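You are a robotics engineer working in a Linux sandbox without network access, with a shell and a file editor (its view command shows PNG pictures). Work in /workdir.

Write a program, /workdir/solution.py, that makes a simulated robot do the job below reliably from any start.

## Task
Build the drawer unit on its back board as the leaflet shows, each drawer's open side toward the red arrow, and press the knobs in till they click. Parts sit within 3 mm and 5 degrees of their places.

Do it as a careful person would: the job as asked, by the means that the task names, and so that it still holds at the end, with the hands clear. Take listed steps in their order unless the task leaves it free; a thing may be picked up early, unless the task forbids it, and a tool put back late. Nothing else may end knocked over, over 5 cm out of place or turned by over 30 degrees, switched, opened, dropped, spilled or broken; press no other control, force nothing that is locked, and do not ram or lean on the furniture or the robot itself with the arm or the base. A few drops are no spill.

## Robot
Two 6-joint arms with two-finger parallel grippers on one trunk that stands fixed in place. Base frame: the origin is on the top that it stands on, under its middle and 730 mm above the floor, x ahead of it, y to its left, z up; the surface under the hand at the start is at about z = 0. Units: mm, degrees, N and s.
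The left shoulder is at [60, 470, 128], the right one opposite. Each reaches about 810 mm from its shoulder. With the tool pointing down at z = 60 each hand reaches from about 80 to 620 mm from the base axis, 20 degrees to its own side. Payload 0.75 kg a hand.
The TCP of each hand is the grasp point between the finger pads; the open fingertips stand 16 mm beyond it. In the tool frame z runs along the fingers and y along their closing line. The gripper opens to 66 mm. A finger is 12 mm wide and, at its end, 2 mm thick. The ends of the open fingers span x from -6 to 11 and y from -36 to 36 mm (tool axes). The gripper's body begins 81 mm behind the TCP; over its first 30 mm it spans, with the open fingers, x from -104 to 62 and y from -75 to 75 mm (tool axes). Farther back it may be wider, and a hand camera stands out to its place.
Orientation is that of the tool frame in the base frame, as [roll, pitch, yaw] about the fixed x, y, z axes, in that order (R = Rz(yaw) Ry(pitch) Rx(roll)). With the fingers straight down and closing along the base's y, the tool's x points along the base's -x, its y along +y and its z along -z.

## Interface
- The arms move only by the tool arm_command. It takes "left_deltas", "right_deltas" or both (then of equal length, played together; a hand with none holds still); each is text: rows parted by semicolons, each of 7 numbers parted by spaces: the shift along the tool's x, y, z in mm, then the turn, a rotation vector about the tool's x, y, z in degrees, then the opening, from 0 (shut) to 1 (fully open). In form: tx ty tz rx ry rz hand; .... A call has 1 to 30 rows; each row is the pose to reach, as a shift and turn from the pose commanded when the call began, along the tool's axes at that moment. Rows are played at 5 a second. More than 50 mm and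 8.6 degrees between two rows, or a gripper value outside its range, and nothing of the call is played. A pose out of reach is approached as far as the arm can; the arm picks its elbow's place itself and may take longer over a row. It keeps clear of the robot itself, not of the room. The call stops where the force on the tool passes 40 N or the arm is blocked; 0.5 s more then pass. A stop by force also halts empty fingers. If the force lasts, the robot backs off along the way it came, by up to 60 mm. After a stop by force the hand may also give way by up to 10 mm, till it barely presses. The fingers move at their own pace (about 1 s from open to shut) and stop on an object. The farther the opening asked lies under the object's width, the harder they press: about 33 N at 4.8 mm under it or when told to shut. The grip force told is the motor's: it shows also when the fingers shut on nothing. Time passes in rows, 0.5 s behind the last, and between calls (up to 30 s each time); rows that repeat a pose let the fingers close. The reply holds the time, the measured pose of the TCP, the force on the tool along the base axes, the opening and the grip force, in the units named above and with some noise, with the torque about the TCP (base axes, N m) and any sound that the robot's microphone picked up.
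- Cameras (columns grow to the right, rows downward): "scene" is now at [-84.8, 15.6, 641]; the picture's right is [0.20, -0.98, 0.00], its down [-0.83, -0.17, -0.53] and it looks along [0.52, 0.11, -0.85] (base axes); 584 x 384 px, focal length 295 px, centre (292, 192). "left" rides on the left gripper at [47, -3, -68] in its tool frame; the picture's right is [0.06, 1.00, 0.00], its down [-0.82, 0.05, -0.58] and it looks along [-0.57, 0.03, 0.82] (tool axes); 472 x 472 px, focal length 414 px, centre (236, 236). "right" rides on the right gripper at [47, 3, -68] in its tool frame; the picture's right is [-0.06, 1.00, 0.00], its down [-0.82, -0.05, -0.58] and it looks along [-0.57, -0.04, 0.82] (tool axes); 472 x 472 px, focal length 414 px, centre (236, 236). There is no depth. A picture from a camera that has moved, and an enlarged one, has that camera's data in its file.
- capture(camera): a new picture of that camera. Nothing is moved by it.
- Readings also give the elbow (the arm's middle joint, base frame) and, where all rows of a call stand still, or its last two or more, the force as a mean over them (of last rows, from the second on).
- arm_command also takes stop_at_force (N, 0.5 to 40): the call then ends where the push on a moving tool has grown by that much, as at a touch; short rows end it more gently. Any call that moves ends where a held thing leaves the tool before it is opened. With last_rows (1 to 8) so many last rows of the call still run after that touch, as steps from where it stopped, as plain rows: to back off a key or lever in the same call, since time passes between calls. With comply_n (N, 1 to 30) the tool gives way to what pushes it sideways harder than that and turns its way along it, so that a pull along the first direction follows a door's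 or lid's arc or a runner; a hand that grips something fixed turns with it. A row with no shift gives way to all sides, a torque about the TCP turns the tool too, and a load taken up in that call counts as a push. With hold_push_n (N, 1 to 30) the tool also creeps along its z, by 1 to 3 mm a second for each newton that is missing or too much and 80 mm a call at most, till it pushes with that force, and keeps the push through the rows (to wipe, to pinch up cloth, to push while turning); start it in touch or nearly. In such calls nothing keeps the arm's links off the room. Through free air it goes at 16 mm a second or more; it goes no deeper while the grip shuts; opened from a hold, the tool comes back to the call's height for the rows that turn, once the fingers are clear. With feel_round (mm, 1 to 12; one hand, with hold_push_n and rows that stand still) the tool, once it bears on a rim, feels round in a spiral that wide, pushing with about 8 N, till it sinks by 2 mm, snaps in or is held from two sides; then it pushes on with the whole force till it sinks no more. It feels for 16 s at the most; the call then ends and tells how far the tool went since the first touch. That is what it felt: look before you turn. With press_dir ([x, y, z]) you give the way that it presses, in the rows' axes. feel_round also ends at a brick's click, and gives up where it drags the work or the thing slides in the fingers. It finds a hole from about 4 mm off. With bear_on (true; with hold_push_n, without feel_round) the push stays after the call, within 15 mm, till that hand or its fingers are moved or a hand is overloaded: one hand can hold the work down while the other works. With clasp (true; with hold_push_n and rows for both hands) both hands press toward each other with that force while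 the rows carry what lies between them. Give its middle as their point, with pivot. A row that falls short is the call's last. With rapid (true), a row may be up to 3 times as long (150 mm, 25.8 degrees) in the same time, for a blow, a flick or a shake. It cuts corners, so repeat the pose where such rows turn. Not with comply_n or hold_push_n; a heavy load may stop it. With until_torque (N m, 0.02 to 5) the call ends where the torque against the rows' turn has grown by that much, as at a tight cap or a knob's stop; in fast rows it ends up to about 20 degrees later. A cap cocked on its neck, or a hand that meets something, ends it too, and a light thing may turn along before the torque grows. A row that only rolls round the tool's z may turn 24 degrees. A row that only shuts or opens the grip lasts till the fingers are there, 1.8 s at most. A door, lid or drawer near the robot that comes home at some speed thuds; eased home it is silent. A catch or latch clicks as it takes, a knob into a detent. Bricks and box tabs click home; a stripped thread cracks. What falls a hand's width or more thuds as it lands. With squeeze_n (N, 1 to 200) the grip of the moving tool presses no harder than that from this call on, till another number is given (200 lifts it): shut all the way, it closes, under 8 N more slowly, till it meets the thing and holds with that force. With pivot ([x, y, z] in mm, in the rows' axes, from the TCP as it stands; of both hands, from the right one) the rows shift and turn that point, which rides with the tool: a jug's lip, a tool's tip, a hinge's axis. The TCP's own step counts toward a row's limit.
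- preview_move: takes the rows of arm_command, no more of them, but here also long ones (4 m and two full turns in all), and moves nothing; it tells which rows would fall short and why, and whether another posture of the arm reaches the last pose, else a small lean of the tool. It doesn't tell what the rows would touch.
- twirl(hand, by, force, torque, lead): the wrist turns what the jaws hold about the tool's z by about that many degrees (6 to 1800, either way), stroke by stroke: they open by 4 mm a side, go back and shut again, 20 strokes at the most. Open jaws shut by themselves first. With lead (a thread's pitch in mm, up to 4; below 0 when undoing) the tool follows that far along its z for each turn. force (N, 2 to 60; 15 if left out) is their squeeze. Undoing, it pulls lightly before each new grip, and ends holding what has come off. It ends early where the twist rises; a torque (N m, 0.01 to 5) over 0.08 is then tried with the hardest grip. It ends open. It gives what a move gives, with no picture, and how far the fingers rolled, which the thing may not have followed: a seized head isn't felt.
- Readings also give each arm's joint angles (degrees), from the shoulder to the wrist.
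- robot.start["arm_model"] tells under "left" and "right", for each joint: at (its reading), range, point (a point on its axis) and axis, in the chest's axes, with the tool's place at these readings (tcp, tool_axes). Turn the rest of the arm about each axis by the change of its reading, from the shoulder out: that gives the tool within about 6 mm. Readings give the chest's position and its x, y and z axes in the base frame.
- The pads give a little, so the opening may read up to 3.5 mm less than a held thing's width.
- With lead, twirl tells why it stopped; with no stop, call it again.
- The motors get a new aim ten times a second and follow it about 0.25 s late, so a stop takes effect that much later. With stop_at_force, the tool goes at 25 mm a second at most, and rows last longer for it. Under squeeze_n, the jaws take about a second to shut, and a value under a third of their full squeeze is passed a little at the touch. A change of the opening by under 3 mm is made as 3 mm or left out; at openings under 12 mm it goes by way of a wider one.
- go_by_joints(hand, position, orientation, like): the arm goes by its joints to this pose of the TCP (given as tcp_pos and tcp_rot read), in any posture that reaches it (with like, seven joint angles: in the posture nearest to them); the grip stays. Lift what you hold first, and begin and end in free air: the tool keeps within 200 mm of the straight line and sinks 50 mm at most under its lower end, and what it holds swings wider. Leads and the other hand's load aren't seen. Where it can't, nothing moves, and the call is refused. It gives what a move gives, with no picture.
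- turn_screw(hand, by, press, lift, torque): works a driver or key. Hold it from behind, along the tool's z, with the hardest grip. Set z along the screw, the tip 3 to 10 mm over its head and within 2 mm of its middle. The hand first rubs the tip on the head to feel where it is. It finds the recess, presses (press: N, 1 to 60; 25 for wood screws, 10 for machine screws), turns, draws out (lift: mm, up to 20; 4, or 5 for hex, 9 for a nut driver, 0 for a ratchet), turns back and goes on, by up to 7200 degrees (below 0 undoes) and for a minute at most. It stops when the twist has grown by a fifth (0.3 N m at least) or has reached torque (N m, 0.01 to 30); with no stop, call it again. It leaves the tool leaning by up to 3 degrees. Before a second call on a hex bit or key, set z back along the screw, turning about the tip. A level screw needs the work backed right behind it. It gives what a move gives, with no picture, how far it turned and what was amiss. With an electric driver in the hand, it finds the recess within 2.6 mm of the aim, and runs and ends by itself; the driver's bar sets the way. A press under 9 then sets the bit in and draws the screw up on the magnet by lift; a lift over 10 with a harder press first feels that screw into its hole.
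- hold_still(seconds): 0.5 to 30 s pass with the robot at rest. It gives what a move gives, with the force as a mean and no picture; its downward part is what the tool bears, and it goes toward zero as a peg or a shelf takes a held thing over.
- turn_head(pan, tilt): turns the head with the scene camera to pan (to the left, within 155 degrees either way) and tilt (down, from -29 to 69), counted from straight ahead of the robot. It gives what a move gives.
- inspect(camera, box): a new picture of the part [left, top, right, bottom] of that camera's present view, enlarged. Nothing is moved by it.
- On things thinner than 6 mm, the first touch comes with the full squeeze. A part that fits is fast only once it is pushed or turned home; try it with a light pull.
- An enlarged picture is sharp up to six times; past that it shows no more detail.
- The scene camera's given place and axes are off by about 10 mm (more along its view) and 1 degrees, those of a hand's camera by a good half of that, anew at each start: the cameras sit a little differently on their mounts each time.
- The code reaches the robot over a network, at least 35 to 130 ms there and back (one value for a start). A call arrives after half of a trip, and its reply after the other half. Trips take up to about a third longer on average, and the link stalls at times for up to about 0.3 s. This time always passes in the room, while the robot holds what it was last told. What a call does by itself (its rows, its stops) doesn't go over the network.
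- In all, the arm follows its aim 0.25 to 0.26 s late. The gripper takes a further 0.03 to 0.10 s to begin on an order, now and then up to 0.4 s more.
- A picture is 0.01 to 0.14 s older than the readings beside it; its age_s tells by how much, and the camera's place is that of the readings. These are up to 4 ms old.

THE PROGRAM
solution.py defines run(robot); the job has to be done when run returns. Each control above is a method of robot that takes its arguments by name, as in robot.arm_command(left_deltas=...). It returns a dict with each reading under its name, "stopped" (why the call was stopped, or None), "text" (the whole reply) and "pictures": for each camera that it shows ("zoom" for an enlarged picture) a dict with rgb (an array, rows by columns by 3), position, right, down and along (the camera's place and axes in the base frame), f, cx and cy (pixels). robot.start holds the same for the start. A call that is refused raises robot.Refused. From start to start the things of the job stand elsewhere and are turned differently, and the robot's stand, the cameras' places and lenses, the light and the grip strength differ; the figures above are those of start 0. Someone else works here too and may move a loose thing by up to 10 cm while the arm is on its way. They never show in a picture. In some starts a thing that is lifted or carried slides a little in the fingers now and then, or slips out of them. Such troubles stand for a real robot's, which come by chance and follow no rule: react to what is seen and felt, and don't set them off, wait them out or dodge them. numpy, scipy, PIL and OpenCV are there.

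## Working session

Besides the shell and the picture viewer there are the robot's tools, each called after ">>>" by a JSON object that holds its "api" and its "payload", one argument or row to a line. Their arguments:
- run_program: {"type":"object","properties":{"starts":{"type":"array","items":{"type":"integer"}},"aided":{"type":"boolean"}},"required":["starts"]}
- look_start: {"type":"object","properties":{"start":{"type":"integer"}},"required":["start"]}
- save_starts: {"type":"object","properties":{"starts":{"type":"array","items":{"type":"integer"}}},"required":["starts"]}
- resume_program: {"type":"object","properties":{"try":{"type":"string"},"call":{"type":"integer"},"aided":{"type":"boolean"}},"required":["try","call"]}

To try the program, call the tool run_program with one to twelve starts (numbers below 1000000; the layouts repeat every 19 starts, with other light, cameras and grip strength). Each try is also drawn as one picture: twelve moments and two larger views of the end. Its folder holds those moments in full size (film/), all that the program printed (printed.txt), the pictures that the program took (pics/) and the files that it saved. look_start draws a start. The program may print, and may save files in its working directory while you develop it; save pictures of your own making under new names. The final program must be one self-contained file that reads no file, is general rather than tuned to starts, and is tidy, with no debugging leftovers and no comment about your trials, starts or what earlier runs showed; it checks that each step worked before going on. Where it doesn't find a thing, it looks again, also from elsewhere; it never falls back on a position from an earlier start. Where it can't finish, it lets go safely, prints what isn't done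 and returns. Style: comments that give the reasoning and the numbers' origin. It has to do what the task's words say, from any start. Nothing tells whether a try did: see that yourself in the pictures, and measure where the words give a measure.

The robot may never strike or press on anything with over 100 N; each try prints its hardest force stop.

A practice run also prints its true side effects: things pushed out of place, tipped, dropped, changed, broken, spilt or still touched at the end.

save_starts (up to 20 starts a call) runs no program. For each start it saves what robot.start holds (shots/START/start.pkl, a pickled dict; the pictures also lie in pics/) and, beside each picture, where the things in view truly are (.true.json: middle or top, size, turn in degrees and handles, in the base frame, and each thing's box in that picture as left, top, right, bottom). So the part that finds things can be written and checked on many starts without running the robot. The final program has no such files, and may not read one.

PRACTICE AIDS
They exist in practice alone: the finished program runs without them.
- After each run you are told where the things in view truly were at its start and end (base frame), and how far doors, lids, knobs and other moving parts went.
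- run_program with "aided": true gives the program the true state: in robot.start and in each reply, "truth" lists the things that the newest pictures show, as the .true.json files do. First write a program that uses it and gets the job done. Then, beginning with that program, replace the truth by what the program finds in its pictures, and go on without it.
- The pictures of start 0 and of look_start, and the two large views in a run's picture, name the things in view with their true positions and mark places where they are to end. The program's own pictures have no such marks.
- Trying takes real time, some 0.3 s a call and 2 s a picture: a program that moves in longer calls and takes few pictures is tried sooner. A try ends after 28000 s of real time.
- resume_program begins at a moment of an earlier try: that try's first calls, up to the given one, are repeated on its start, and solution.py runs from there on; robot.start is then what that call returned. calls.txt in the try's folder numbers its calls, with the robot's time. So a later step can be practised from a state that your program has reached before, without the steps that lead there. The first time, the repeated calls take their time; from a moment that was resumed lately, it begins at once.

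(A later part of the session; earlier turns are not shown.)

View /workdir/tmp/a.png

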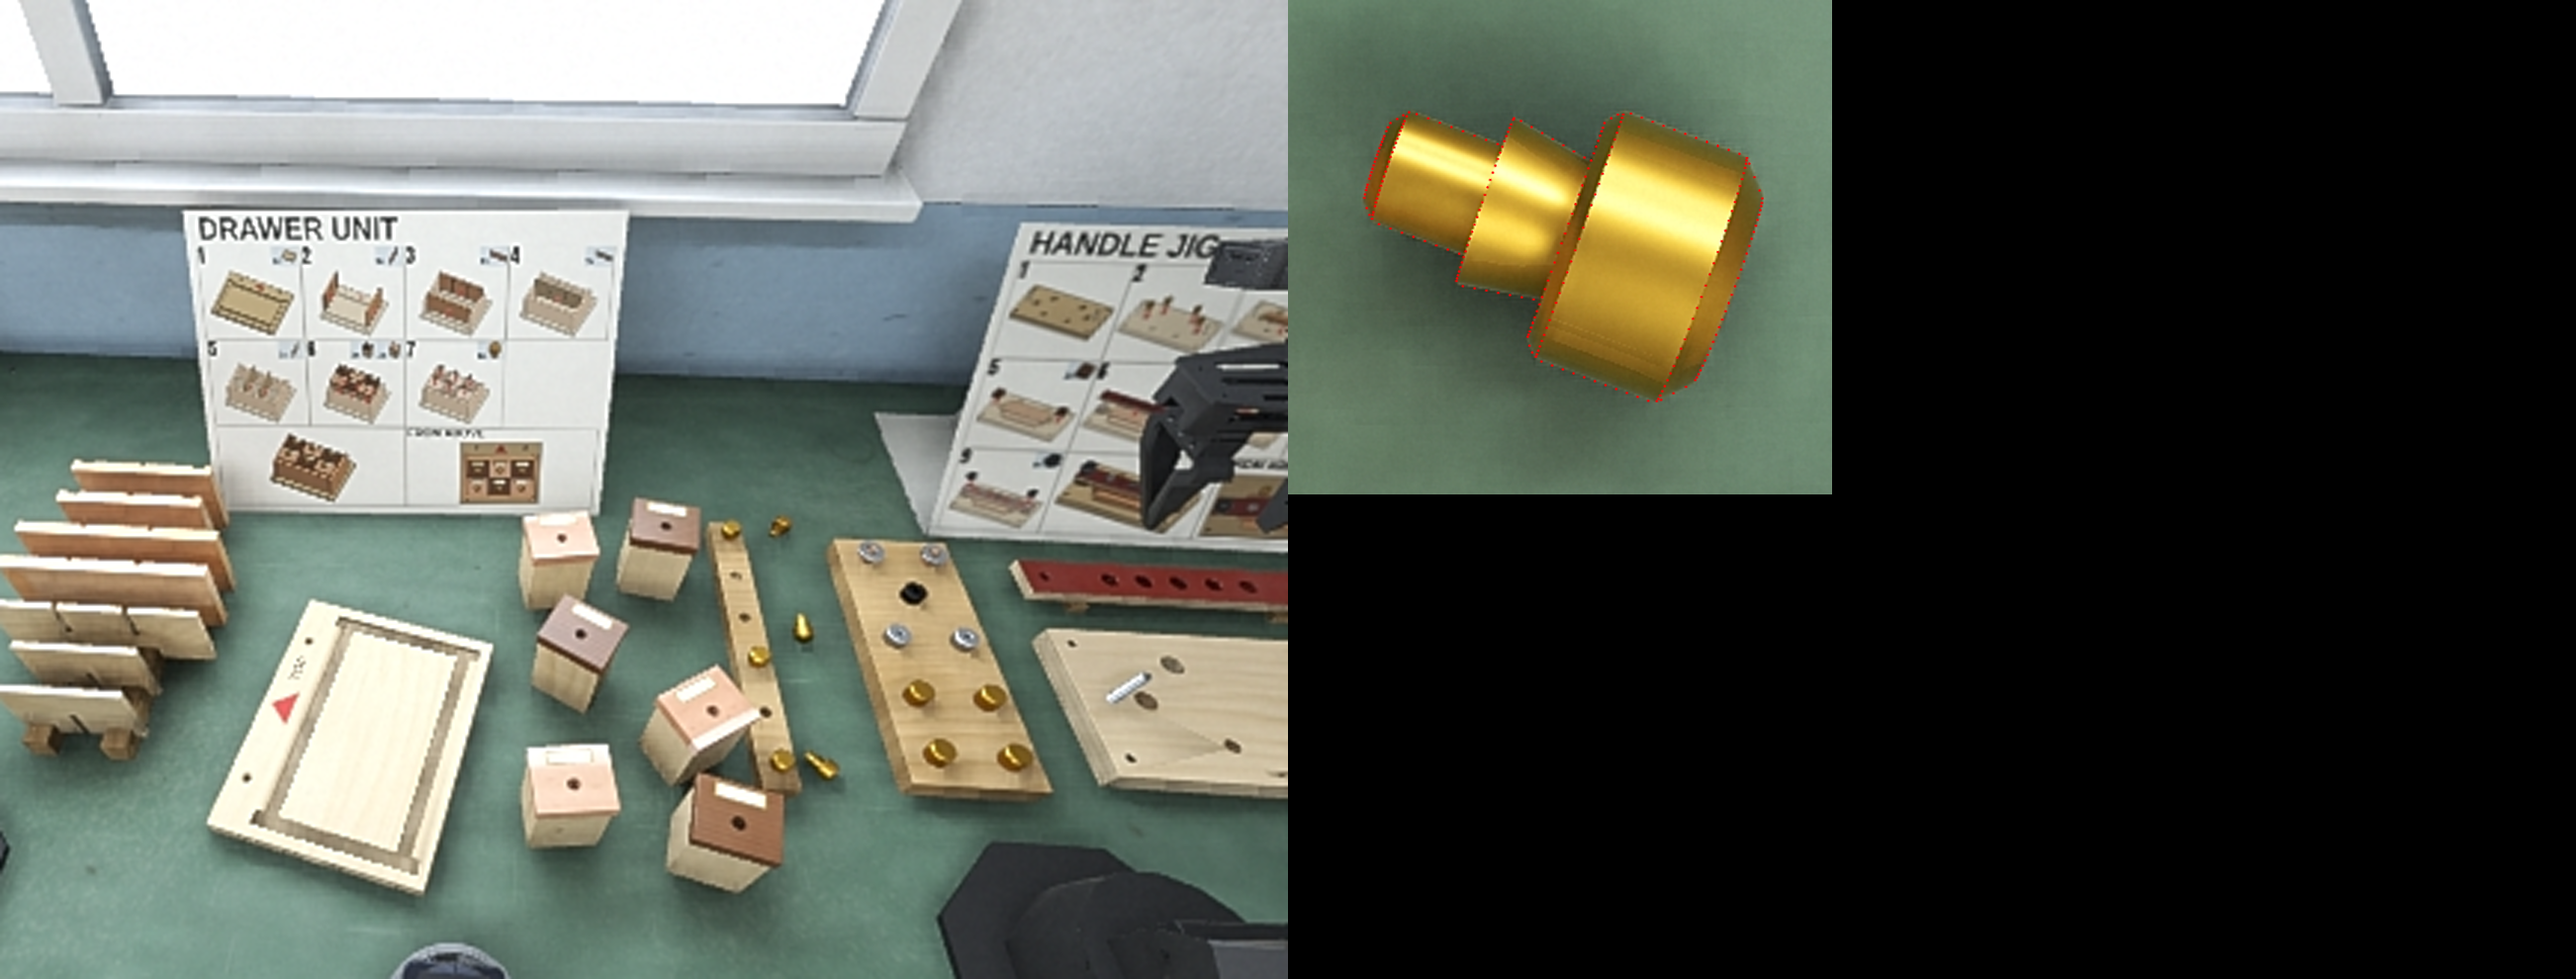

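```bash
cd /workdir && ls && wc -l src/*.py && cat src/a_geom.py src/b_shapes.py
```

```text
__pycache__
build.sh
cal0.py
devlib.py
devrec.py
dv.py
exp.py
exp1.py
exp_m.py
meas.py
mont.py
pfit.py
pics
rp.sh
runs
shots
solution.py
src
srv0.py
srv1.py
srv2.py
start0
summ.py
t1.py
t2.py
t3.py
t4.py
t5.py
t6.py
tmp
vis0.py
   65 src/a_geom.py
  140 src/b_shapes.py
  191 src/c_vision.py
  160 src/d_arm.py
  114 src/e_rig.py
  670 total
import numpy as np
import cv2
from scipy.ndimage import gaussian_filter1d
from scipy.optimize import least_squares
from scipy.spatial.transform import Rotation

# ---------------------------------------------------------------- poses
# A pose is a 4 x 4 matrix; lengths are in mm, angles in degrees.


def pose(position=(0, 0, 0), rotation=np.eye(3)):
    T = np.eye(4)
    T[:3, :3], T[:3, 3] = rotation, position
    return T


def shift(x=0.0, y=0.0, z=0.0):
    return pose((x, y, z))


def turn(x=0.0, y=0.0, z=0.0):
    """The pose of a rotation vector."""
    return pose(rotation=cv2.Rodrigues(np.radians([x, y, z]))[0])


def inv(T):
    return pose(-T[:3, :3].T @ T[:3, 3], T[:3, :3].T)


def apply(T, points):
    return np.asarray(points, float) @ T[:3, :3].T + T[:3, 3]


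def to_step(T):
    """Shift and rotation vector of a pose, as six numbers."""
    return np.r_[T[:3, 3], Rotation.from_matrix(T[:3, :3]).as_rotvec(degrees=True)]


def from_step(step):
    return shift(*step[:3]) @ turn(*step[3:])


def unit(v):
    v = np.asarray(v, float)
    return v / np.maximum(np.linalg.norm(v, axis=-1, keepdims=True), 1e-12)


def wrap(angle):
    return (angle + 180.0) % 360.0 - 180.0


def heading(T):
    return np.degrees(np.arctan2(T[1, 0], T[0, 0]))


def lean(T):
    """How far the z axis of a pose stands off the vertical."""
    return np.degrees(np.arccos(np.clip(T[2, 2], -1, 1)))


def flat(x, y, yaw, z=0.0):
    return shift(x, y, z) @ turn(z=yaw)


DOWN = turn(y=180)      # the tool pointing down, its camera looking along the base's x


# ---------------------------------------------------------------- the kit's shapes
class Shape:
    """The edges that a camera can see of a thing, and boxes that stand for its bulk."""

    def __init__(self):
        self.samples = np.zeros((0, 13))    # point, direction, the two faces' normals, rounding (-1: smooth)
        self.boxes = []

    def edge(self, a, b, first, second, rounding=0.0, margin=1.2, spacing=1.5):
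        a, b = np.array(a, float), np.array(b, float)
        length = np.linalg.norm(b - a)
        margin = min(margin, 0.35 * length)
        along = np.linspace(margin, length - margin, max(2, int(length / spacing)))
        rest = np.r_[unit(b - a), first, second, rounding]
        rows = np.c_[a + along[:, None] * rest[:3], np.tile(rest, (len(along), 1))]
        self.samples = np.r_[self.samples, rows]
        return self

    def prism(self, outline, low, high, frame=np.eye(4), rounding=0.0):
        """The edges of an anticlockwise outline, drawn out along the frame's z."""
        corners = np.array(outline, float)
        sides = unit(np.roll(corners, -1, 0) - corners)
        normals = np.c_[sides[:, 1], -sides[:, 0], 0 * sides[:, 0]] @ frame[:3, :3].T
        for i, (a, b) in enumerate(zip(corners, np.roll(corners, -1, 0))):
            for z, up in ((low, -1), (high, 1)):
                self.edge(apply(frame, [*a, z]), apply(frame, [*b, z]), normals[i], up * frame[:3, 2], rounding)
            if sides[i - 1, 0] * sides[i, 1] > sides[i - 1, 1] * sides[i, 0]:       # an outer corner
                self.edge(apply(frame, [*a, low]), apply(frame, [*a, high]), normals[i - 1], normals[i], rounding)
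        return self

    def mark(self, outline, z):
        """A figure that is painted on a face that looks up."""
        for a, b in zip(outline, outline[1:] + outline[:1]):
            self.edge([*a, z], [*b, z], UP, UP, margin=0.8, spacing=1.0)
        return self

    def ring(self, x, y, z, radius, count=24):
        angles = np.radians(np.arange(count) * 360 / count)
        out, zero = np.c_[np.cos(angles), np.sin(angles), 0 * angles], np.zeros((count, 1))
        rows = np.c_[[x, y, z] + radius * out, np.cross(UP, out), zero + UP, zero + UP, zero]
        self.samples = np.r_[self.samples, rows]
        return self

    def lathe(self, profile, count=36):
        """A body turned about z from (radius, z) corners. Its lengthwise edges count only as outlines."""
        corners = np.array(profile, float)
        sides = unit(np.diff(corners, axis=0))
        normals = np.r_[[-UP], np.c_[sides[:, 1], 0 * sides[:, 1], -sides[:, 0]], [UP]]
        points = np.c_[corners[:, 0], 0 * corners[:, 0], corners[:, 1]]
        section, before, after = Shape(), turn(z=-180 / count), turn(z=180 / count)
        for k, point in enumerate(points):
            if k and sides[k - 1, 1] > 0:
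                section.edge(points[k - 1], point, apply(before, normals[k]), apply(after, normals[k]), -1, 0.5, 0.8)
            if np.cross(normals[k + 1], normals[k])[1] > 0:     # an outer corner
                section.samples = np.r_[section.samples, [[*point, 0, 1, 0, *normals[k], *normals[k + 1], 0]]]
        for k in range(count):
            turned = apply(turn(z=k * 360 / count), section.samples[:, :12].reshape(-1, 3)).reshape(-1, 12)
            self.samples = np.r_[self.samples, np.c_[turned, section.samples[:, 12]]]
        return self

    def box(self, low, high):
        self.boxes.append(np.sort(np.array([low, high], float), axis=0))
        return self


def rectangle(x, y, middle=(0, 0)):
    return [(middle[0] + i * x, middle[1] + j * y) for i, j in ((-1, -1), (1, -1), (1, 1), (-1, 1))]


UP = np.array([0.0, 0.0, 1.0])

# All sizes were measured on the kit's parts in enlarged pictures. The unit's frame lies on the back
# board's upper face, in the middle between the grooves: x along the cross boards, y toward the arrow.
BACK_THICK, GROOVE_DEPTH, WALL_TOP = 18.0, 8.0, 75.0
SIDE_X, CROSS_Y, DIVIDER_X = 99.0, 57.0, 32.0
PLAY = 0.25             # on each side of a board in its groove
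ARROW = (0.0, 83.6, 0.0)


def back_board_shape():
    shape = Shape().prism(rectangle(115, 92.5, (0, 12.5)), -BACK_THICK, 0, rounding=0.6)
    inner, outer, end = SIDE_X - 6 - PLAY, SIDE_X + 6 + PLAY, 71 + PLAY
    near, far = CROSS_Y - 6 - PLAY, CROSS_Y + 6 + PLAY
    for s in (1, -1):
        shape.edge([s * outer, -end, 0], [s * outer, end, 0], UP, [-s, 0, 0])
        shape.edge([s * inner, -near, 0], [s * inner, near, 0], UP, [s, 0, 0])
        shape.edge([-inner, s * near, 0], [inner, s * near, 0], UP, [0, s, 0])
        shape.edge([-inner, s * far, 0], [inner, s * far, 0], UP, [0, -s, 0])
        for t in (1, -1):
            shape.edge([s * inner, t * end, 0], [s * outer, t * end, 0], UP, [0, -t, 0])
            shape.edge([s * inner, t * far, 0], [s * inner, t * end, 0], UP, [s, 0, 0])
        shape.box([s * outer, -80, -GROOVE_DEPTH], [s * 115, 105, 0])
        shape.box([-inner, s * far, -GROOVE_DEPTH], [inner, s * end, 0])
    shape.box([-115, end, -GROOVE_DEPTH], [115, 105, 0]).box([-115, -80, -GROOVE_DEPTH], [115, -end, 0])
    shape.box([-inner, -near, -GROOVE_DEPTH], [inner, near, 0])
    shape.box([-115, -80, -BACK_THICK], [115, 105, -GROOVE_DEPTH])
    return shape.mark([(-17.3, 76.5), (17.3, 76.5), (0, 97.7)], 0)


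# A board's frame lies in the middle of its lower edge: x along it, z up, its grooves on the side of +y.
def grooved_shape(length, grooves):
    outline = [(-length / 2, -6), (length / 2, -6), (length / 2, 6)]
    for middle, width in sorted(grooves, reverse=True):
        a, b = middle + width / 2 + PLAY, middle - width / 2 - PLAY
        outline += [(a, 6), (a, 2.25), (b, 2.25), (b, 6)]
    shape = Shape().prism(outline + [(-length / 2, 6)], 0, 83, rounding=0.6)
    ends = [p[0] for p in outline[2:] if p[1] == 6] + [-length / 2]
    for a, b in zip(ends[::2], ends[1::2]):
        shape.box([a, 2.25, 0], [b, 6, 83])
    return shape.box([-length / 2, -6, 0], [length / 2, 2.25, 83])


def divider_shape(length, slots, from_top):
    """A 6 mm board with slots through half its height."""
    half, lower, upper, shape = length / 2, [], [], Shape()
    cuts = [x + s * (3 + PLAY) for x in slots for s in (-1, 1)]
    for a, b in zip(cuts[::2], cuts[1::2]):
        if from_top:
            upper = [(b, 75), (b, 37.25), (a, 37.25), (a, 75)] + upper
        else:
            lower += [(a, 0), (a, 37.75), (b, 37.75), (b, 0)]
    for a, b in zip([-half] + cuts[1::2], cuts[::2] + [half]):
        shape.box([a, -3, 0], [b, 3, 75])
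    shape.box([-half, -3, 0 if from_top else 37.75], [half, 3, 37.25 if from_top else 75])
    outline = [(-half, 0)] + lower + [(half, 0), (half, 75)] + upper + [(-half, 75)]
    return shape.prism(outline, -3, 3, turn(x=90), rounding=0.6)


BACK_BOARD = back_board_shape()
SIDE_BOARD = grooved_shape(142, [(-CROSS_Y, 12), (0, 6), (CROSS_Y, 12)])
CROSS_BOARD = grooved_shape(193, [(-DIVIDER_X, 6), (DIVIDER_X, 6)])
LONG_DIVIDER = divider_shape(193, [-DIVIDER_X, DIVIDER_X], True)
SHORT_DIVIDER = divider_shape(109, [0], False)


class Thing:
    def __init__(self, name, shape, T):
        self.name, self.shape, self.T = name, shape, T
```

```bash
cd /workdir && cat src/c_vision.py
```

```text
# ---------------------------------------------------------------- fitting shapes to pictures
class View:
    """A picture and the pose of its camera (x to the right, y down, z along the view)."""

    def __init__(self, picture, T=None):
        self.rgb = np.ascontiguousarray(picture["rgb"][..., :3]).astype(np.float32)
        self.size = np.array(self.rgb.shape[1::-1])
        self.f, self.centre = picture["f"], np.array([picture["cx"], picture["cy"]])
        u, _, vt = np.linalg.svd(np.c_[picture["right"], picture["down"], picture["along"]])
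        self.given = pose(picture["position"], u @ vt)
        self.T = self.given if T is None else T
        self.maps = {}

    def pixels(self, local):
        return local[..., :2] / np.maximum(local[..., 2:], 1.0) * self.f + self.centre

    def project(self, points):
        return self.pixels(apply(inv(self.T), points))

    def on_level(self, pixel, z):
        """The point at height z that a pixel shows."""
        ray = self.T[:3, :3] @ np.r_[(np.asarray(pixel) - self.centre) / self.f, 1]
        return self.T[:3, 3] + ray * (z - self.T[2, 3]) / ray[2]

    def shows(self, pixels, margin=0.0):
        return ((pixels > margin) & (pixels < self.size - margin)).all(-1)

    def colours(self, pixels):
        at = (np.atleast_2d(pixels).reshape(-1, np.shape(pixels)[-2] if np.ndim(pixels) > 1 else 1, 2) - 0.5)
        at = at.astype(np.float32)
        found = cv2.remap(self.rgb, at[..., 0], at[..., 1], cv2.INTER_CUBIC, borderMode=cv2.BORDER_REPLICATE)
        return found.reshape(np.shape(pixels)[:-1] + (3,))

    def edge_maps(self, blur):
        """For 12 directions: near 1 on an edge across that direction, falling off within `blur` pixels."""
        if blur not in self.maps:
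            smooth = cv2.GaussianBlur(self.rgb, (0, 0), 0.8)
            gx, gy = (cv2.Sobel(smooth, cv2.CV_32F, i, 1 - i) / 8 for i in (1, 0))
            xx, xy, yy = (gx * gx).sum(2), (gx * gy).sum(2), (gy * gy).sum(2)
            strength, angle = np.sqrt(xx + yy), 0.5 * np.arctan2(2 * xy, xx - yy)
            strength = np.clip((strength - 3) / 12, 0, 1)       # grain stays under 3 levels a pixel
            maps = [strength * np.cos(angle - k * np.pi / 12) ** 16 for k in range(12)]
            self.maps[blur] = np.array([cv2.GaussianBlur(m.astype(np.float32), (0, 0), blur) for m in maps])
        return self.maps[blur]


def hidden(points, eye, things):
    """Which of the points lie behind a box of the things, as seen from the eye."""
    behind = np.zeros(len(points), bool)
    for thing in things:
        local = inv(thing.T)
        start = apply(local, points)
        step = apply(local, eye) - start
        step[abs(step) < 1e-9] = 1e-9
        for box in thing.shape.boxes:
            a, b = (box[0] - start) / step, (box[1] - start) / step
            enter, leave = np.minimum(a, b).max(1), np.maximum(a, b).min(1)
            behind |= (np.maximum(enter, 0) < np.minimum(leave, 1))
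    return behind


def visible_edges(view, camera, shape, T, others=(), spacing=3.0):
    """Points and directions (in the shape's frame) of the edges that the camera sees of a shape at T."""
    relative = inv(camera) @ T
    eye = inv(relative)[:3, 3]
    point, along, first, second, rounding = np.split(shape.samples, [3, 6, 9, 12], axis=1)
    sight = unit(eye - point)
    facing = np.c_[(first * sight).sum(1), (second * sight).sum(1)]
    # A rounded edge shows where the line of sight grazes it, or, between two faces in view, at its middle.
    between = unit(first + second)
    grazing = unit(np.cross(along, sight))
    grazing *= np.sign((grazing * between).sum(1, keepdims=True))
    outline = facing.min(1, keepdims=True) < 0
    seen = point + np.maximum(rounding, 0) * (np.where(outline, grazing, between) - first - second)
    local = apply(relative, seen)
    keep = np.where(rounding < 0, outline & (facing.max(1, keepdims=True) > 0), facing.max(1, keepdims=True) > 0.04)[:, 0]
    keep &= (local[:, 2] > 15) & view.shows(view.pixels(local), 4)
    keep &= np.linalg.norm(np.cross(along, sight), axis=1) > 0.15
    index = np.flatnonzero(keep)
    cells = np.floor(view.pixels(local[index]) / spacing).astype(int)
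    index = index[np.unique(cells[:, 0] * 4096 + cells[:, 1], return_index=True)[1]]
    clear = apply(T, point[index] + 0.15 * between[index] + 0.3 * sight[index])
    index = index[~hidden(clear, camera[:3, 3], [Thing("", shape, T), *others])]
    return seen[index], along[index]


def image_normals(view, relative, points, along):
    pixels = view.pixels(apply(relative, points))
    tangent = unit(view.pixels(apply(relative, points + 0.1 * along)) - pixels)
    return pixels, np.c_[-tangent[:, 1], tangent[:, 0]]


def find_edges(view, pixels, normals, reach):
    """How far along each normal the nearest good edge lies, and its contrast (0 where there is none)."""
    steps = np.arange(-np.ceil(reach) - 2.5, np.ceil(reach) + 2.6, 0.5)
    line = pixels[:, None] + steps[:, None] * normals[:, None]
    sideways = np.c_[normals[:, 1], -normals[:, 0]][:, None]
    profile = sum(view.colours(line + k * sideways) for k in (-1.2, 0, 1.2)) / 3
    slope = np.linalg.norm(gaussian_filter1d(profile, 1.4, axis=1, order=1), axis=2) * 2
    peak = np.zeros(slope.shape, bool)
    peak[:, 1:-1] = (slope[:, 1:-1] >= slope[:, :-2]) & (slope[:, 1:-1] > slope[:, 2:])
    merit = np.sqrt(slope) * peak * (abs(steps) <= reach) * np.exp(-0.5 * (steps / reach) ** 2)
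    rows, best = np.arange(len(pixels)), np.clip(merit.argmax(1), 1, len(steps) - 2)
    before, top, after = (slope[rows, best + k] for k in (-1, 0, 1))
    offset = steps[best] + 0.25 * (before - after) / np.minimum(before - 2 * top + after, -1e-6)
    return offset, np.where((merit[rows, best] > 0) & (top > 6), top, 0.0)


class Fit:
    """Finds the numbers x that lay shapes on the edges in pictures.

    links: (view, shape, place, others), where place(x) gives the camera's and the shape's pose.
    spread: how far each number is expected to lie from 0.
    """

    def __init__(self, links, spread, reaches=(6, 4, 2.5, 1.5), start=None):
        self.links, self.spread = links, np.array(spread, float)
        self.x = np.zeros(len(spread)) if start is None else np.array(start, float)
        for reach in reaches:
            self.match(reach)
            for _ in range(3):
                self.improve(max(0.35, reach / 4))
        self.match(reaches[-1])
        misses = np.split(self.misses(self.x), np.cumsum([len(m[0]) for m in self.matches])[:-1])
        self.hits = np.array([(abs(miss) < 0.8).sum() for miss in misses])
        self.share = self.hits.sum() / max(1, self.expected.sum())
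        self.error = np.sqrt(np.diag(self.covariance))

    def match(self, reach):
        self.matches, self.expected = [], np.zeros(len(self.links), int)
        for k, (view, shape, place, others) in enumerate(self.links):
            camera, T = place(self.x)
            points, along = visible_edges(view, camera, shape, T, others)
            pixels, normals = image_normals(view, inv(camera) @ T, points, along)
            offset, contrast = find_edges(view, pixels, normals, reach) if len(points) else np.zeros((2, 0))
            good = contrast > 0
            self.expected[k] = len(points)
            self.matches.append((points[good], (pixels + offset[:, None] * normals)[good], normals[good],
                                 np.minimum(contrast[good] / 25, 1.0)))

    def misses(self, x):
        result = []
        for (view, _, place, _), (points, pixels, normals, _) in zip(self.links, self.matches):
            camera, T = place(x)
            result.append(((view.pixels(apply(inv(camera) @ T, points)) - pixels) * normals).sum(1))
        return np.concatenate(result)

    def improve(self, tolerance):
        miss = self.misses(self.x)
        slopes = np.stack([(self.misses(self.x + 1e-3 * e) - miss) / 1e-3 for e in np.eye(len(self.x))], 1)
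        # Neighbouring points share their errors, so each counts as if it were good to 1.2 pixels only.
        weight = np.concatenate([m[3] for m in self.matches]) / (1 + (miss / tolerance) ** 2) / 1.2 ** 2
        self.covariance = np.linalg.inv((slopes.T * weight) @ slopes + np.diag(self.spread ** -2))
        self.x = self.x - self.covariance @ ((slopes.T * weight) @ miss + self.x / self.spread ** 2)


def edge_scores(view, relatives, points, along, blur):
    """The mean edge strength under a shape's points, for each of many poses in the camera's frame."""
    maps, relatives = view.edge_maps(blur), np.asarray(relatives)
    local = points @ relatives[:, :3, :3].transpose(0, 2, 1) + relatives[:, None, :3, 3]
    pixels = view.pixels(local)
    tangent = view.pixels(local + along @ relatives[:, :3, :3].transpose(0, 2, 1)) - pixels
    direction = np.round(np.arctan2(tangent[..., 0], -tangent[..., 1]) * 12 / np.pi).astype(int) % 12
    column, row = (np.clip(pixels[..., k].astype(int), 0, view.size[k] - 1) for k in (0, 1))
    return (maps[direction, row, column] * view.shows(pixels)).mean(1)


def aim_view(view, things, reach, others=(), rolls=(0,)):
    """Turns a camera's pose so that the things' edges fall on edges; returns that pose."""
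    edges = [visible_edges(view, view.T, t.shape, t.T, [o for o in [*things, *others] if o is not t], 6)
             for t in things]
    points = np.concatenate([apply(t.T, e[0]) for t, e in zip(things, edges)])
    along = np.concatenate([e[1] @ t.T[:3, :3].T for t, e in zip(things, edges)])
    if len(points) < 10:
        return view.T
    steps = np.degrees(np.arange(-reach, reach + 1, 2.5) / view.f)
    turns = Rotation.from_rotvec([(a, b, c) for a in steps for b in steps for c in rolls], degrees=True)
    relatives = np.tile(np.eye(4), (len(turns), 1, 1))
    relatives[:, :3, :3] = turns.as_matrix()
    relatives = relatives @ inv(view.T)
    scores = np.concatenate([edge_scores(view, part, points, along, 2.0)
                             for part in np.array_split(relatives, 1 + len(relatives) // 500)])
    return inv(relatives[scores.argmax()])


def blobs(mask, least):
    """Middle, area and mask of each patch of a mask."""
    count, labels, stats, middles = cv2.connectedComponentsWithStats(mask.astype(np.uint8))
    return [(middles[i] + 0.5, stats[i, 4], labels == i) for i in range(1, count) if stats[i, 4] >= least]
```

```bash
cd /workdir && cat src/d_arm.py src/e_rig.py
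```

```text
# ---------------------------------------------------------------- one arm
JOINTS = [0, 1, 3, 4, 5, 6]         # of the seven readings, the third never moves
# The joints' servo, measured by comparing commands with readings: degrees of give for each N m,
# degrees of sag for each N m of the arm's own weight, and the degrees by which friction holds a joint back.
GIVE = np.array([0.3, 0.46, 0.28, 1.1, 0.7, 4.0])
SAG = np.array([0.0, -0.175, -0.105, -1.0, -0.5, 0.0])
FRICTION = np.array([0.2, 0.9, 0.5, 0.22, 0.3, 0.33])
FULL_OPENING = 66.0
TIP = 16.0                          # the fingertips beyond the TCP


def finger_shape(opening):
    """The fingers' outlines as the hand's camera sees them, in the tool's frame (triangulated in its pictures)."""
    shape, to_camera = Shape(), unit([1, 0, -1])
    for s in (1, -1):
        def at(x, y, z):
            return [x, s * (y + opening / 2), z]
        shape.edge(at(10, 0, TIP), at(-1.1, -0.1, 15.8), to_camera, to_camera, spacing=0.5)
        shape.edge(at(-1.1, -0.1, 15.8), at(-17.45, 4.5, -30), to_camera, to_camera, spacing=1)
        shape.edge(at(8.9, 1.44, TIP), at(15.76, 18.03, -20), to_camera, to_camera, spacing=0.6)
    return shape


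def hand_shape(opening):
    """Boxes round the fingers, which widen toward their roots, and round the gripper's body."""
    shape = Shape()
    for s in (1, -1):
        for z in np.arange(TIP, -60, -6.0):
            back = TIP - z + 6
            shape.box([-1.5 - 0.36 * back, s * (opening / 2 + 0.09 * (back - 6)), z],
                      [10 + 0.2 * back, s * (opening / 2 + min(2 + 0.46 * back, 23)), z - 6])
    return shape.box([-25, -78, -62], [25, 78, -112]).box([-104, -35, -81], [25, 35, -190])


class Arm:
    """Knows where a hand truly is, and what to command to bring it somewhere."""

    def __init__(self, side, start):
        model, chest = start["arm_model"][side], np.array(start["chest position"])
        self.side = side
        self.zero, self.limits = np.array(model["at"])[JOINTS], np.array(model["range"])[JOINTS]
        self.points, self.axes = np.array(model["point"])[JOINTS] + chest, unit(np.array(model["axis"])[JOINTS])
        self.home = pose(model["tcp"] + chest, Rotation.from_matrix(np.array(model["tool_axes"]).T).as_matrix())
        self.shoulder = self.points[1]
        self.offsets = np.zeros(6)          # true joint angles less their readings
        self.trim = np.eye(4)               # what the last picture showed to be left over, near where it was taken
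        self.command, self.aim_opening, self.held = None, FULL_OPENING, None
        self.read(start, lost=True)
        self.given_mount = inv(self.reading) @ View(start["pictures"][side]).given
        self.mount = self.given_mount       # the camera in the tool's frame

    def chain(self, q):
        """The tool's pose, and a point and the axis of each joint."""
        R, p, points, axes = np.eye(3), np.zeros(3), [], []
        for point, axis, angle in zip(self.points, self.axes, np.radians(q - self.zero)):
            points.append(R @ point + p)
            axes.append(R @ axis)
            R = R @ cv2.Rodrigues(axis * angle)[0]
            p = points[-1] - R @ point
        return pose(p, R) @ self.home, np.array(points), np.array(axes)

    def toward(self, q, goal):
        """How the tool moves with the joints (base axes), and how far it is from a goal."""
        T, points, axes = self.chain(q)
        twist = np.degrees(cv2.Rodrigues(goal[:3, :3] @ T[:3, :3].T)[0].ravel())
        return np.r_[np.radians(np.cross(axes, T[:3, 3] - points)).T, axes.T], np.r_[goal[:3, 3] - T[:3, 3], twist]

    def solve(self, goal, q, margin=4.0):
        """The joint readings near q at which the tool is truly at the goal, or None."""
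        q, goal = q + self.offsets, inv(self.trim) @ goal
        for _ in range(25):
            slopes, miss = self.toward(q, goal)
            if abs(miss).max() < 0.003:
                q = q - self.offsets
                inside = (q > self.limits[:, 0] + margin).all() and (q < self.limits[:, 1] - margin).all()
                return q if inside else None
            step = np.linalg.solve(slopes.T @ slopes + 1e-5 * np.eye(6), slopes.T @ miss)
            q = q + step * min(1.0, 25 / abs(step).max())
        return None

    def sag(self, q):
        """What to add to a command so that the arm comes to rest at q under its own weight."""
        T, p, axes = self.chain(q)
        middles = [p[1] + 0.7 * (p[2] - p[1]), (p[2] + p[3]) / 2, (p[3] + p[4]) / 2, p[4], apply(T, [-10, 0, -115])]
        weights = np.array([7.7, 3.1, 4.0, 1.1, 5.9])       # N, as usual for an arm of this size
        moments = [axes[j] @ sum(np.cross(m - p[j], [0, 0, -w]) for m, w in zip(middles[max(j - 1, 0):],
                                                                              weights[max(j - 1, 0):]))
                   for j in range(6)]
        return SAG * np.array(moments) / 1000

    def read(self, reply, lost=False):
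        """Takes in a reply. After a stop the robot's own commanded pose is lost and has to be reckoned anew."""
        key = self.side + "_"
        self.reading = pose(reply[key + "tcp_pos"], Rotation.from_euler("xyz", reply[key + "tcp_rot"], True).as_matrix())
        self.force, self.opening = np.array(reply[key + "contact_force"]), reply[key + "grip_width"]
        # The joints are told to 0.1 degrees only; the tool's position, told to 0.1 mm, refines them.
        q = np.array(reply[key + "joint angles"])[JOINTS]
        slopes, miss = self.toward(q, self.reading)
        self.q = q + np.linalg.solve(slopes.T @ slopes + np.eye(6), slopes.T @ miss)
        # The force told is what the motors strain against, so it shows how far the command lies ahead.
        _, points, axes = self.chain(self.q)
        strain = (axes * (np.cross(points[4] - points, self.force) / 1000 + reply[key + "torque"])).sum(1)
        guess = self.chain(self.q + self.sag(self.q) - GIVE * strain)[0]
        self.guesses = 1 if lost else min(self.guesses + 1, 25)         # a running mean evens out their noise
        self.command = guess if lost else self.command @ from_step(to_step(inv(self.command) @ guess) / self.guesses)

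    def tool_at(self, q):
        return self.trim @ self.chain(q + self.offsets)[0]

    @property
    def tool(self):
        return self.tool_at(self.q)

    def path(self, goals, q=None, pace=1.0, rows=1):
        """Joint readings, a row apart, along straight lines through the goals; None if out of reach."""
        q = self.q if q is None else q
        here, path = self.tool_at(q), []
        for goal in goals:
            shifting = goal[:3, 3] - here[:3, 3]
            turning = to_step(inv(here) @ goal)[3:]
            # Well inside the 50 mm and 8.6 degrees that a row may take, to leave room for easing in and out.
            count = max(rows, int(np.ceil(max(np.linalg.norm(shifting) / 36, np.linalg.norm(turning) / 6.2) / pace)))
            for k in range(1, count + 1):
                part = k / count - 0.2 * np.sin(2 * np.pi * k / count) / (2 * np.pi)
                last, q = q, self.solve(shift(*(part * shifting)) @ here @ turn(*(part * turning)), q)
                if q is None or abs(q - last).max() > 20:
                    return None
                path.append(q)
            here = goal
        return path

    def pressing_path(self, steps):
        """A path through (tool pose, force, its point, rows): the soft joints are sent as far ahead as gives that force."""
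        q, ahead, path = self.q, np.zeros(6), []
        for goal, force, point, rows in steps:
            part = self.path([goal], q, rows=rows)
            if part is None:
                return None
            q = part[-1]
            _, points, axes = self.chain(q + self.offsets)
            before, ahead = ahead, GIVE * (axes * np.cross(point - points, force)).sum(1) / 1000
            path += [each + before + (ahead - before) * (k + 1) / len(part) for k, each in enumerate(part)]
        return path

    def aims(self, path, settle=True):
        """Joint commands for a path: each joint is led by its friction, then left without strain so as not to creep."""
        aims, lead = [], np.zeros(6)
        for before, q in zip([self.q] + path, path):
            lead = np.clip(lead + (q - before) / 0.06, -1, 1)
            aims.append(q + self.sag(q) + FRICTION * lead)
        return aims + [aims[-1]] * 3 + [path[-1] + self.sag(path[-1])] if settle else aims

    def rows(self, aims):
        """The text of rows for joint commands; the last of them becomes the commanded pose."""
        poses = [self.chain(aim)[0] for aim in aims]
        steps = [to_step(inv(self.command) @ T) for T in poses]
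        self.command = poses[-1]
        return ";".join(" ".join("%.3f" % v for v in [*step, self.aim_opening / FULL_OPENING]) for step in steps)


# ---------------------------------------------------------------- the robot as a whole
class Trouble(Exception):
    """A step did not work."""


class Rig:
    """Both arms and the cameras, with the calibration that ties them to the things on the table."""

    def __init__(self, robot):
        self.robot = robot
        self.left, self.right = self.arms = [Arm(side, robot.start) for side in ("left", "right")]
        self.scene = View(robot.start["pictures"]["scene"])
        self.sightings, self.finger_fits = [], {}

    def send(self, arm, aims, **options):
        """Plays joint commands; returns whether they were played to the end."""
        for first in range(0, len(aims), 30):
            rows = {arm.side + "_deltas": arm.rows(aims[first:first + 30])}
            reply = self.robot.arm_command(**rows, **options)
            cut = bool(reply["stopped"]) or "out of reach" in reply["text"]
            for each in self.arms:
                each.read(reply, lost=each is arm and (cut or "hold_push_n" in options))
            if cut:
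                return False
        return True

    def move(self, arm, *goals, pace=1.0, settle=True, **options):
        path = arm.path(goals, pace=pace)
        if path is None:
            raise Trouble("the %s hand can't reach a pose" % arm.side)
        return self.send(arm, arm.aims(path, settle), **options)

    def grip(self, arm, opening, **options):
        arm.aim_opening = opening
        here = arm.solve(arm.tool, arm.q, margin=-5)
        self.send(arm, [here + arm.sag(here)] * 6, **options)

    def hand_view(self, arm, box=None):
        reply = self.robot.capture(camera=arm.side) if box is None else self.robot.inspect(camera=arm.side, box=box)
        view = View(reply["pictures"][arm.side if box is None else "zoom"])
        # The picture tells the camera's pose by the readings at that moment, more finely than a move's reply.
        slopes, miss = arm.toward(arm.q, view.given @ inv(arm.given_mount))
        view.q = arm.q = arm.q + np.linalg.solve(slopes.T @ slopes + 1e-4 * np.eye(6), slopes.T @ miss)
        view.T = arm.tool @ arm.mount
        return view

    def scene_view(self, points):
        """An enlarged scene picture that holds the points."""
        pixels = self.scene.project(points)
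        low, high = np.clip([pixels.min(0) - 3, pixels.max(0) + 3], 0, self.scene.size)
        reply = self.robot.inspect(camera="scene", box=[int(v) for v in (*low, *high)])
        return View(reply["pictures"]["zoom"], self.scene.T)

    def fit_fingers(self, arm, view, opening):
        """Where the camera sits on the hand, from the fingers in its picture."""
        fingers = Thing("fingers", finger_shape(opening), np.eye(4))
        points, along = visible_edges(view, arm.given_mount, fingers.shape, fingers.T)
        sideways = np.arange(-18, 18.1, 1.0)
        trials = np.tile(np.eye(4), (len(sideways) ** 2, 1, 1))
        trials[:, :2, 3] = -np.dstack(np.meshgrid(sideways, sideways)).reshape(-1, 2)
        found = []
        for ahead in np.arange(-30, 30.1, 2.0):
            relatives = shift(z=-ahead) @ trials @ inv(arm.given_mount)
            scores = edge_scores(view, relatives, points[::3], along[::3], 2.0)
            found.append((scores.max(), inv(relatives[scores.argmax()])))
        fits = []
        for _, best in sorted(found, key=lambda f: -f[0])[:5]:
            links = [(view, fingers.shape, lambda x: (best @ from_step(x), fingers.T), ())]
            fit = Fit(links, [5, 5, 5, 0.8, 0.8, 0.8])
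            fits.append((fit.share, best @ from_step(fit.x), fit))
        share, mount, fit = max(fits, key=lambda f: f[0])
        if share > 0.8:
            self.finger_fits.setdefault(arm.side, []).append((mount, fit.covariance))
        return fit

    def sight(self, arm, view, landmark, things, others=(), reach=12):
        """Fits a hand picture to things that belong to a landmark, and keeps that for the calibration."""
        others = [*others, Thing("hand", hand_shape(arm.opening), view.T @ inv(arm.mount))]
        start = aim_view(view, things, reach, others, rolls=np.arange(-(reach // 12), reach // 12 + 1) * 1.5)
        links = [(view, t.shape, lambda x, t=t: (start @ from_step(x), t.T), [o for o in [*things, *others] if o is not t])
                 for t in things]
        fit = Fit(links, [10, 10, 10, 3, 3, 3], (10, 7, 4, 2.5, 1.5))
        if fit.share > 0.6 and fit.hits.sum() > 120:
            view.T = start @ from_step(fit.x)
            self.sightings.append((arm, view.q, landmark, inv(landmark.T) @ view.T, fit.covariance))
        return fit

    def calibrate(self):
        """Joint offsets, camera mounts and the landmarks' places on the table that explain all sightings best."""
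        marks = list({id(s[2]): s[2] for s in self.sightings}.values())
        places = [mark.T for mark in marks]
        slack = np.diag([0.5, 0.5, 0.5, 0.1, 0.1, 0.1]) ** 2        # what play in the joints leaves unexplained
        whiten = [np.linalg.inv(np.linalg.cholesky(s[4] + slack)) for s in self.sightings]
        # The interface tells of 2 to 6 degrees at the hand, and of 5 mm and half a degree for a mount.
        spread = np.array([1.0, 0.8, 1.0, 1.5, 1.5, 3.0, 6, 6, 10, 0.6, 0.6, 0.6])

        def misses(x):
            parts = [x[:24] / np.tile(spread, 2), x[24:] / 100]
            for k, arm in enumerate(self.arms):
                arm.offsets, arm.mount = x[12 * k:12 * k + 6], arm.given_mount @ from_step(x[12 * k + 6:12 * k + 12])
                for mount, covariance in self.finger_fits.get(arm.side, []):
                    parts.append(np.linalg.solve(np.linalg.cholesky(covariance + slack / 9), to_step(inv(mount) @ arm.mount)))
            for k, mark in enumerate(marks):
                mark.T = places[k] @ flat(*x[24 + 3 * k:27 + 3 * k])
            for (arm, q, mark, camera, _), weight in zip(self.sightings, whiten):
                parts.append(weight @ to_step(inv(mark.T @ camera) @ arm.tool_at(q) @ arm.mount))
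            return np.concatenate(parts)

        start = np.concatenate([np.r_[arm.offsets, to_step(inv(arm.given_mount) @ arm.mount)] for arm in self.arms])
        result = least_squares(misses, np.r_[start, np.zeros(3 * len(marks))], max_nfev=6)
        result = least_squares(misses, result.x, loss="cauchy", f_scale=2, max_nfev=8)
        return misses(result.x)
```

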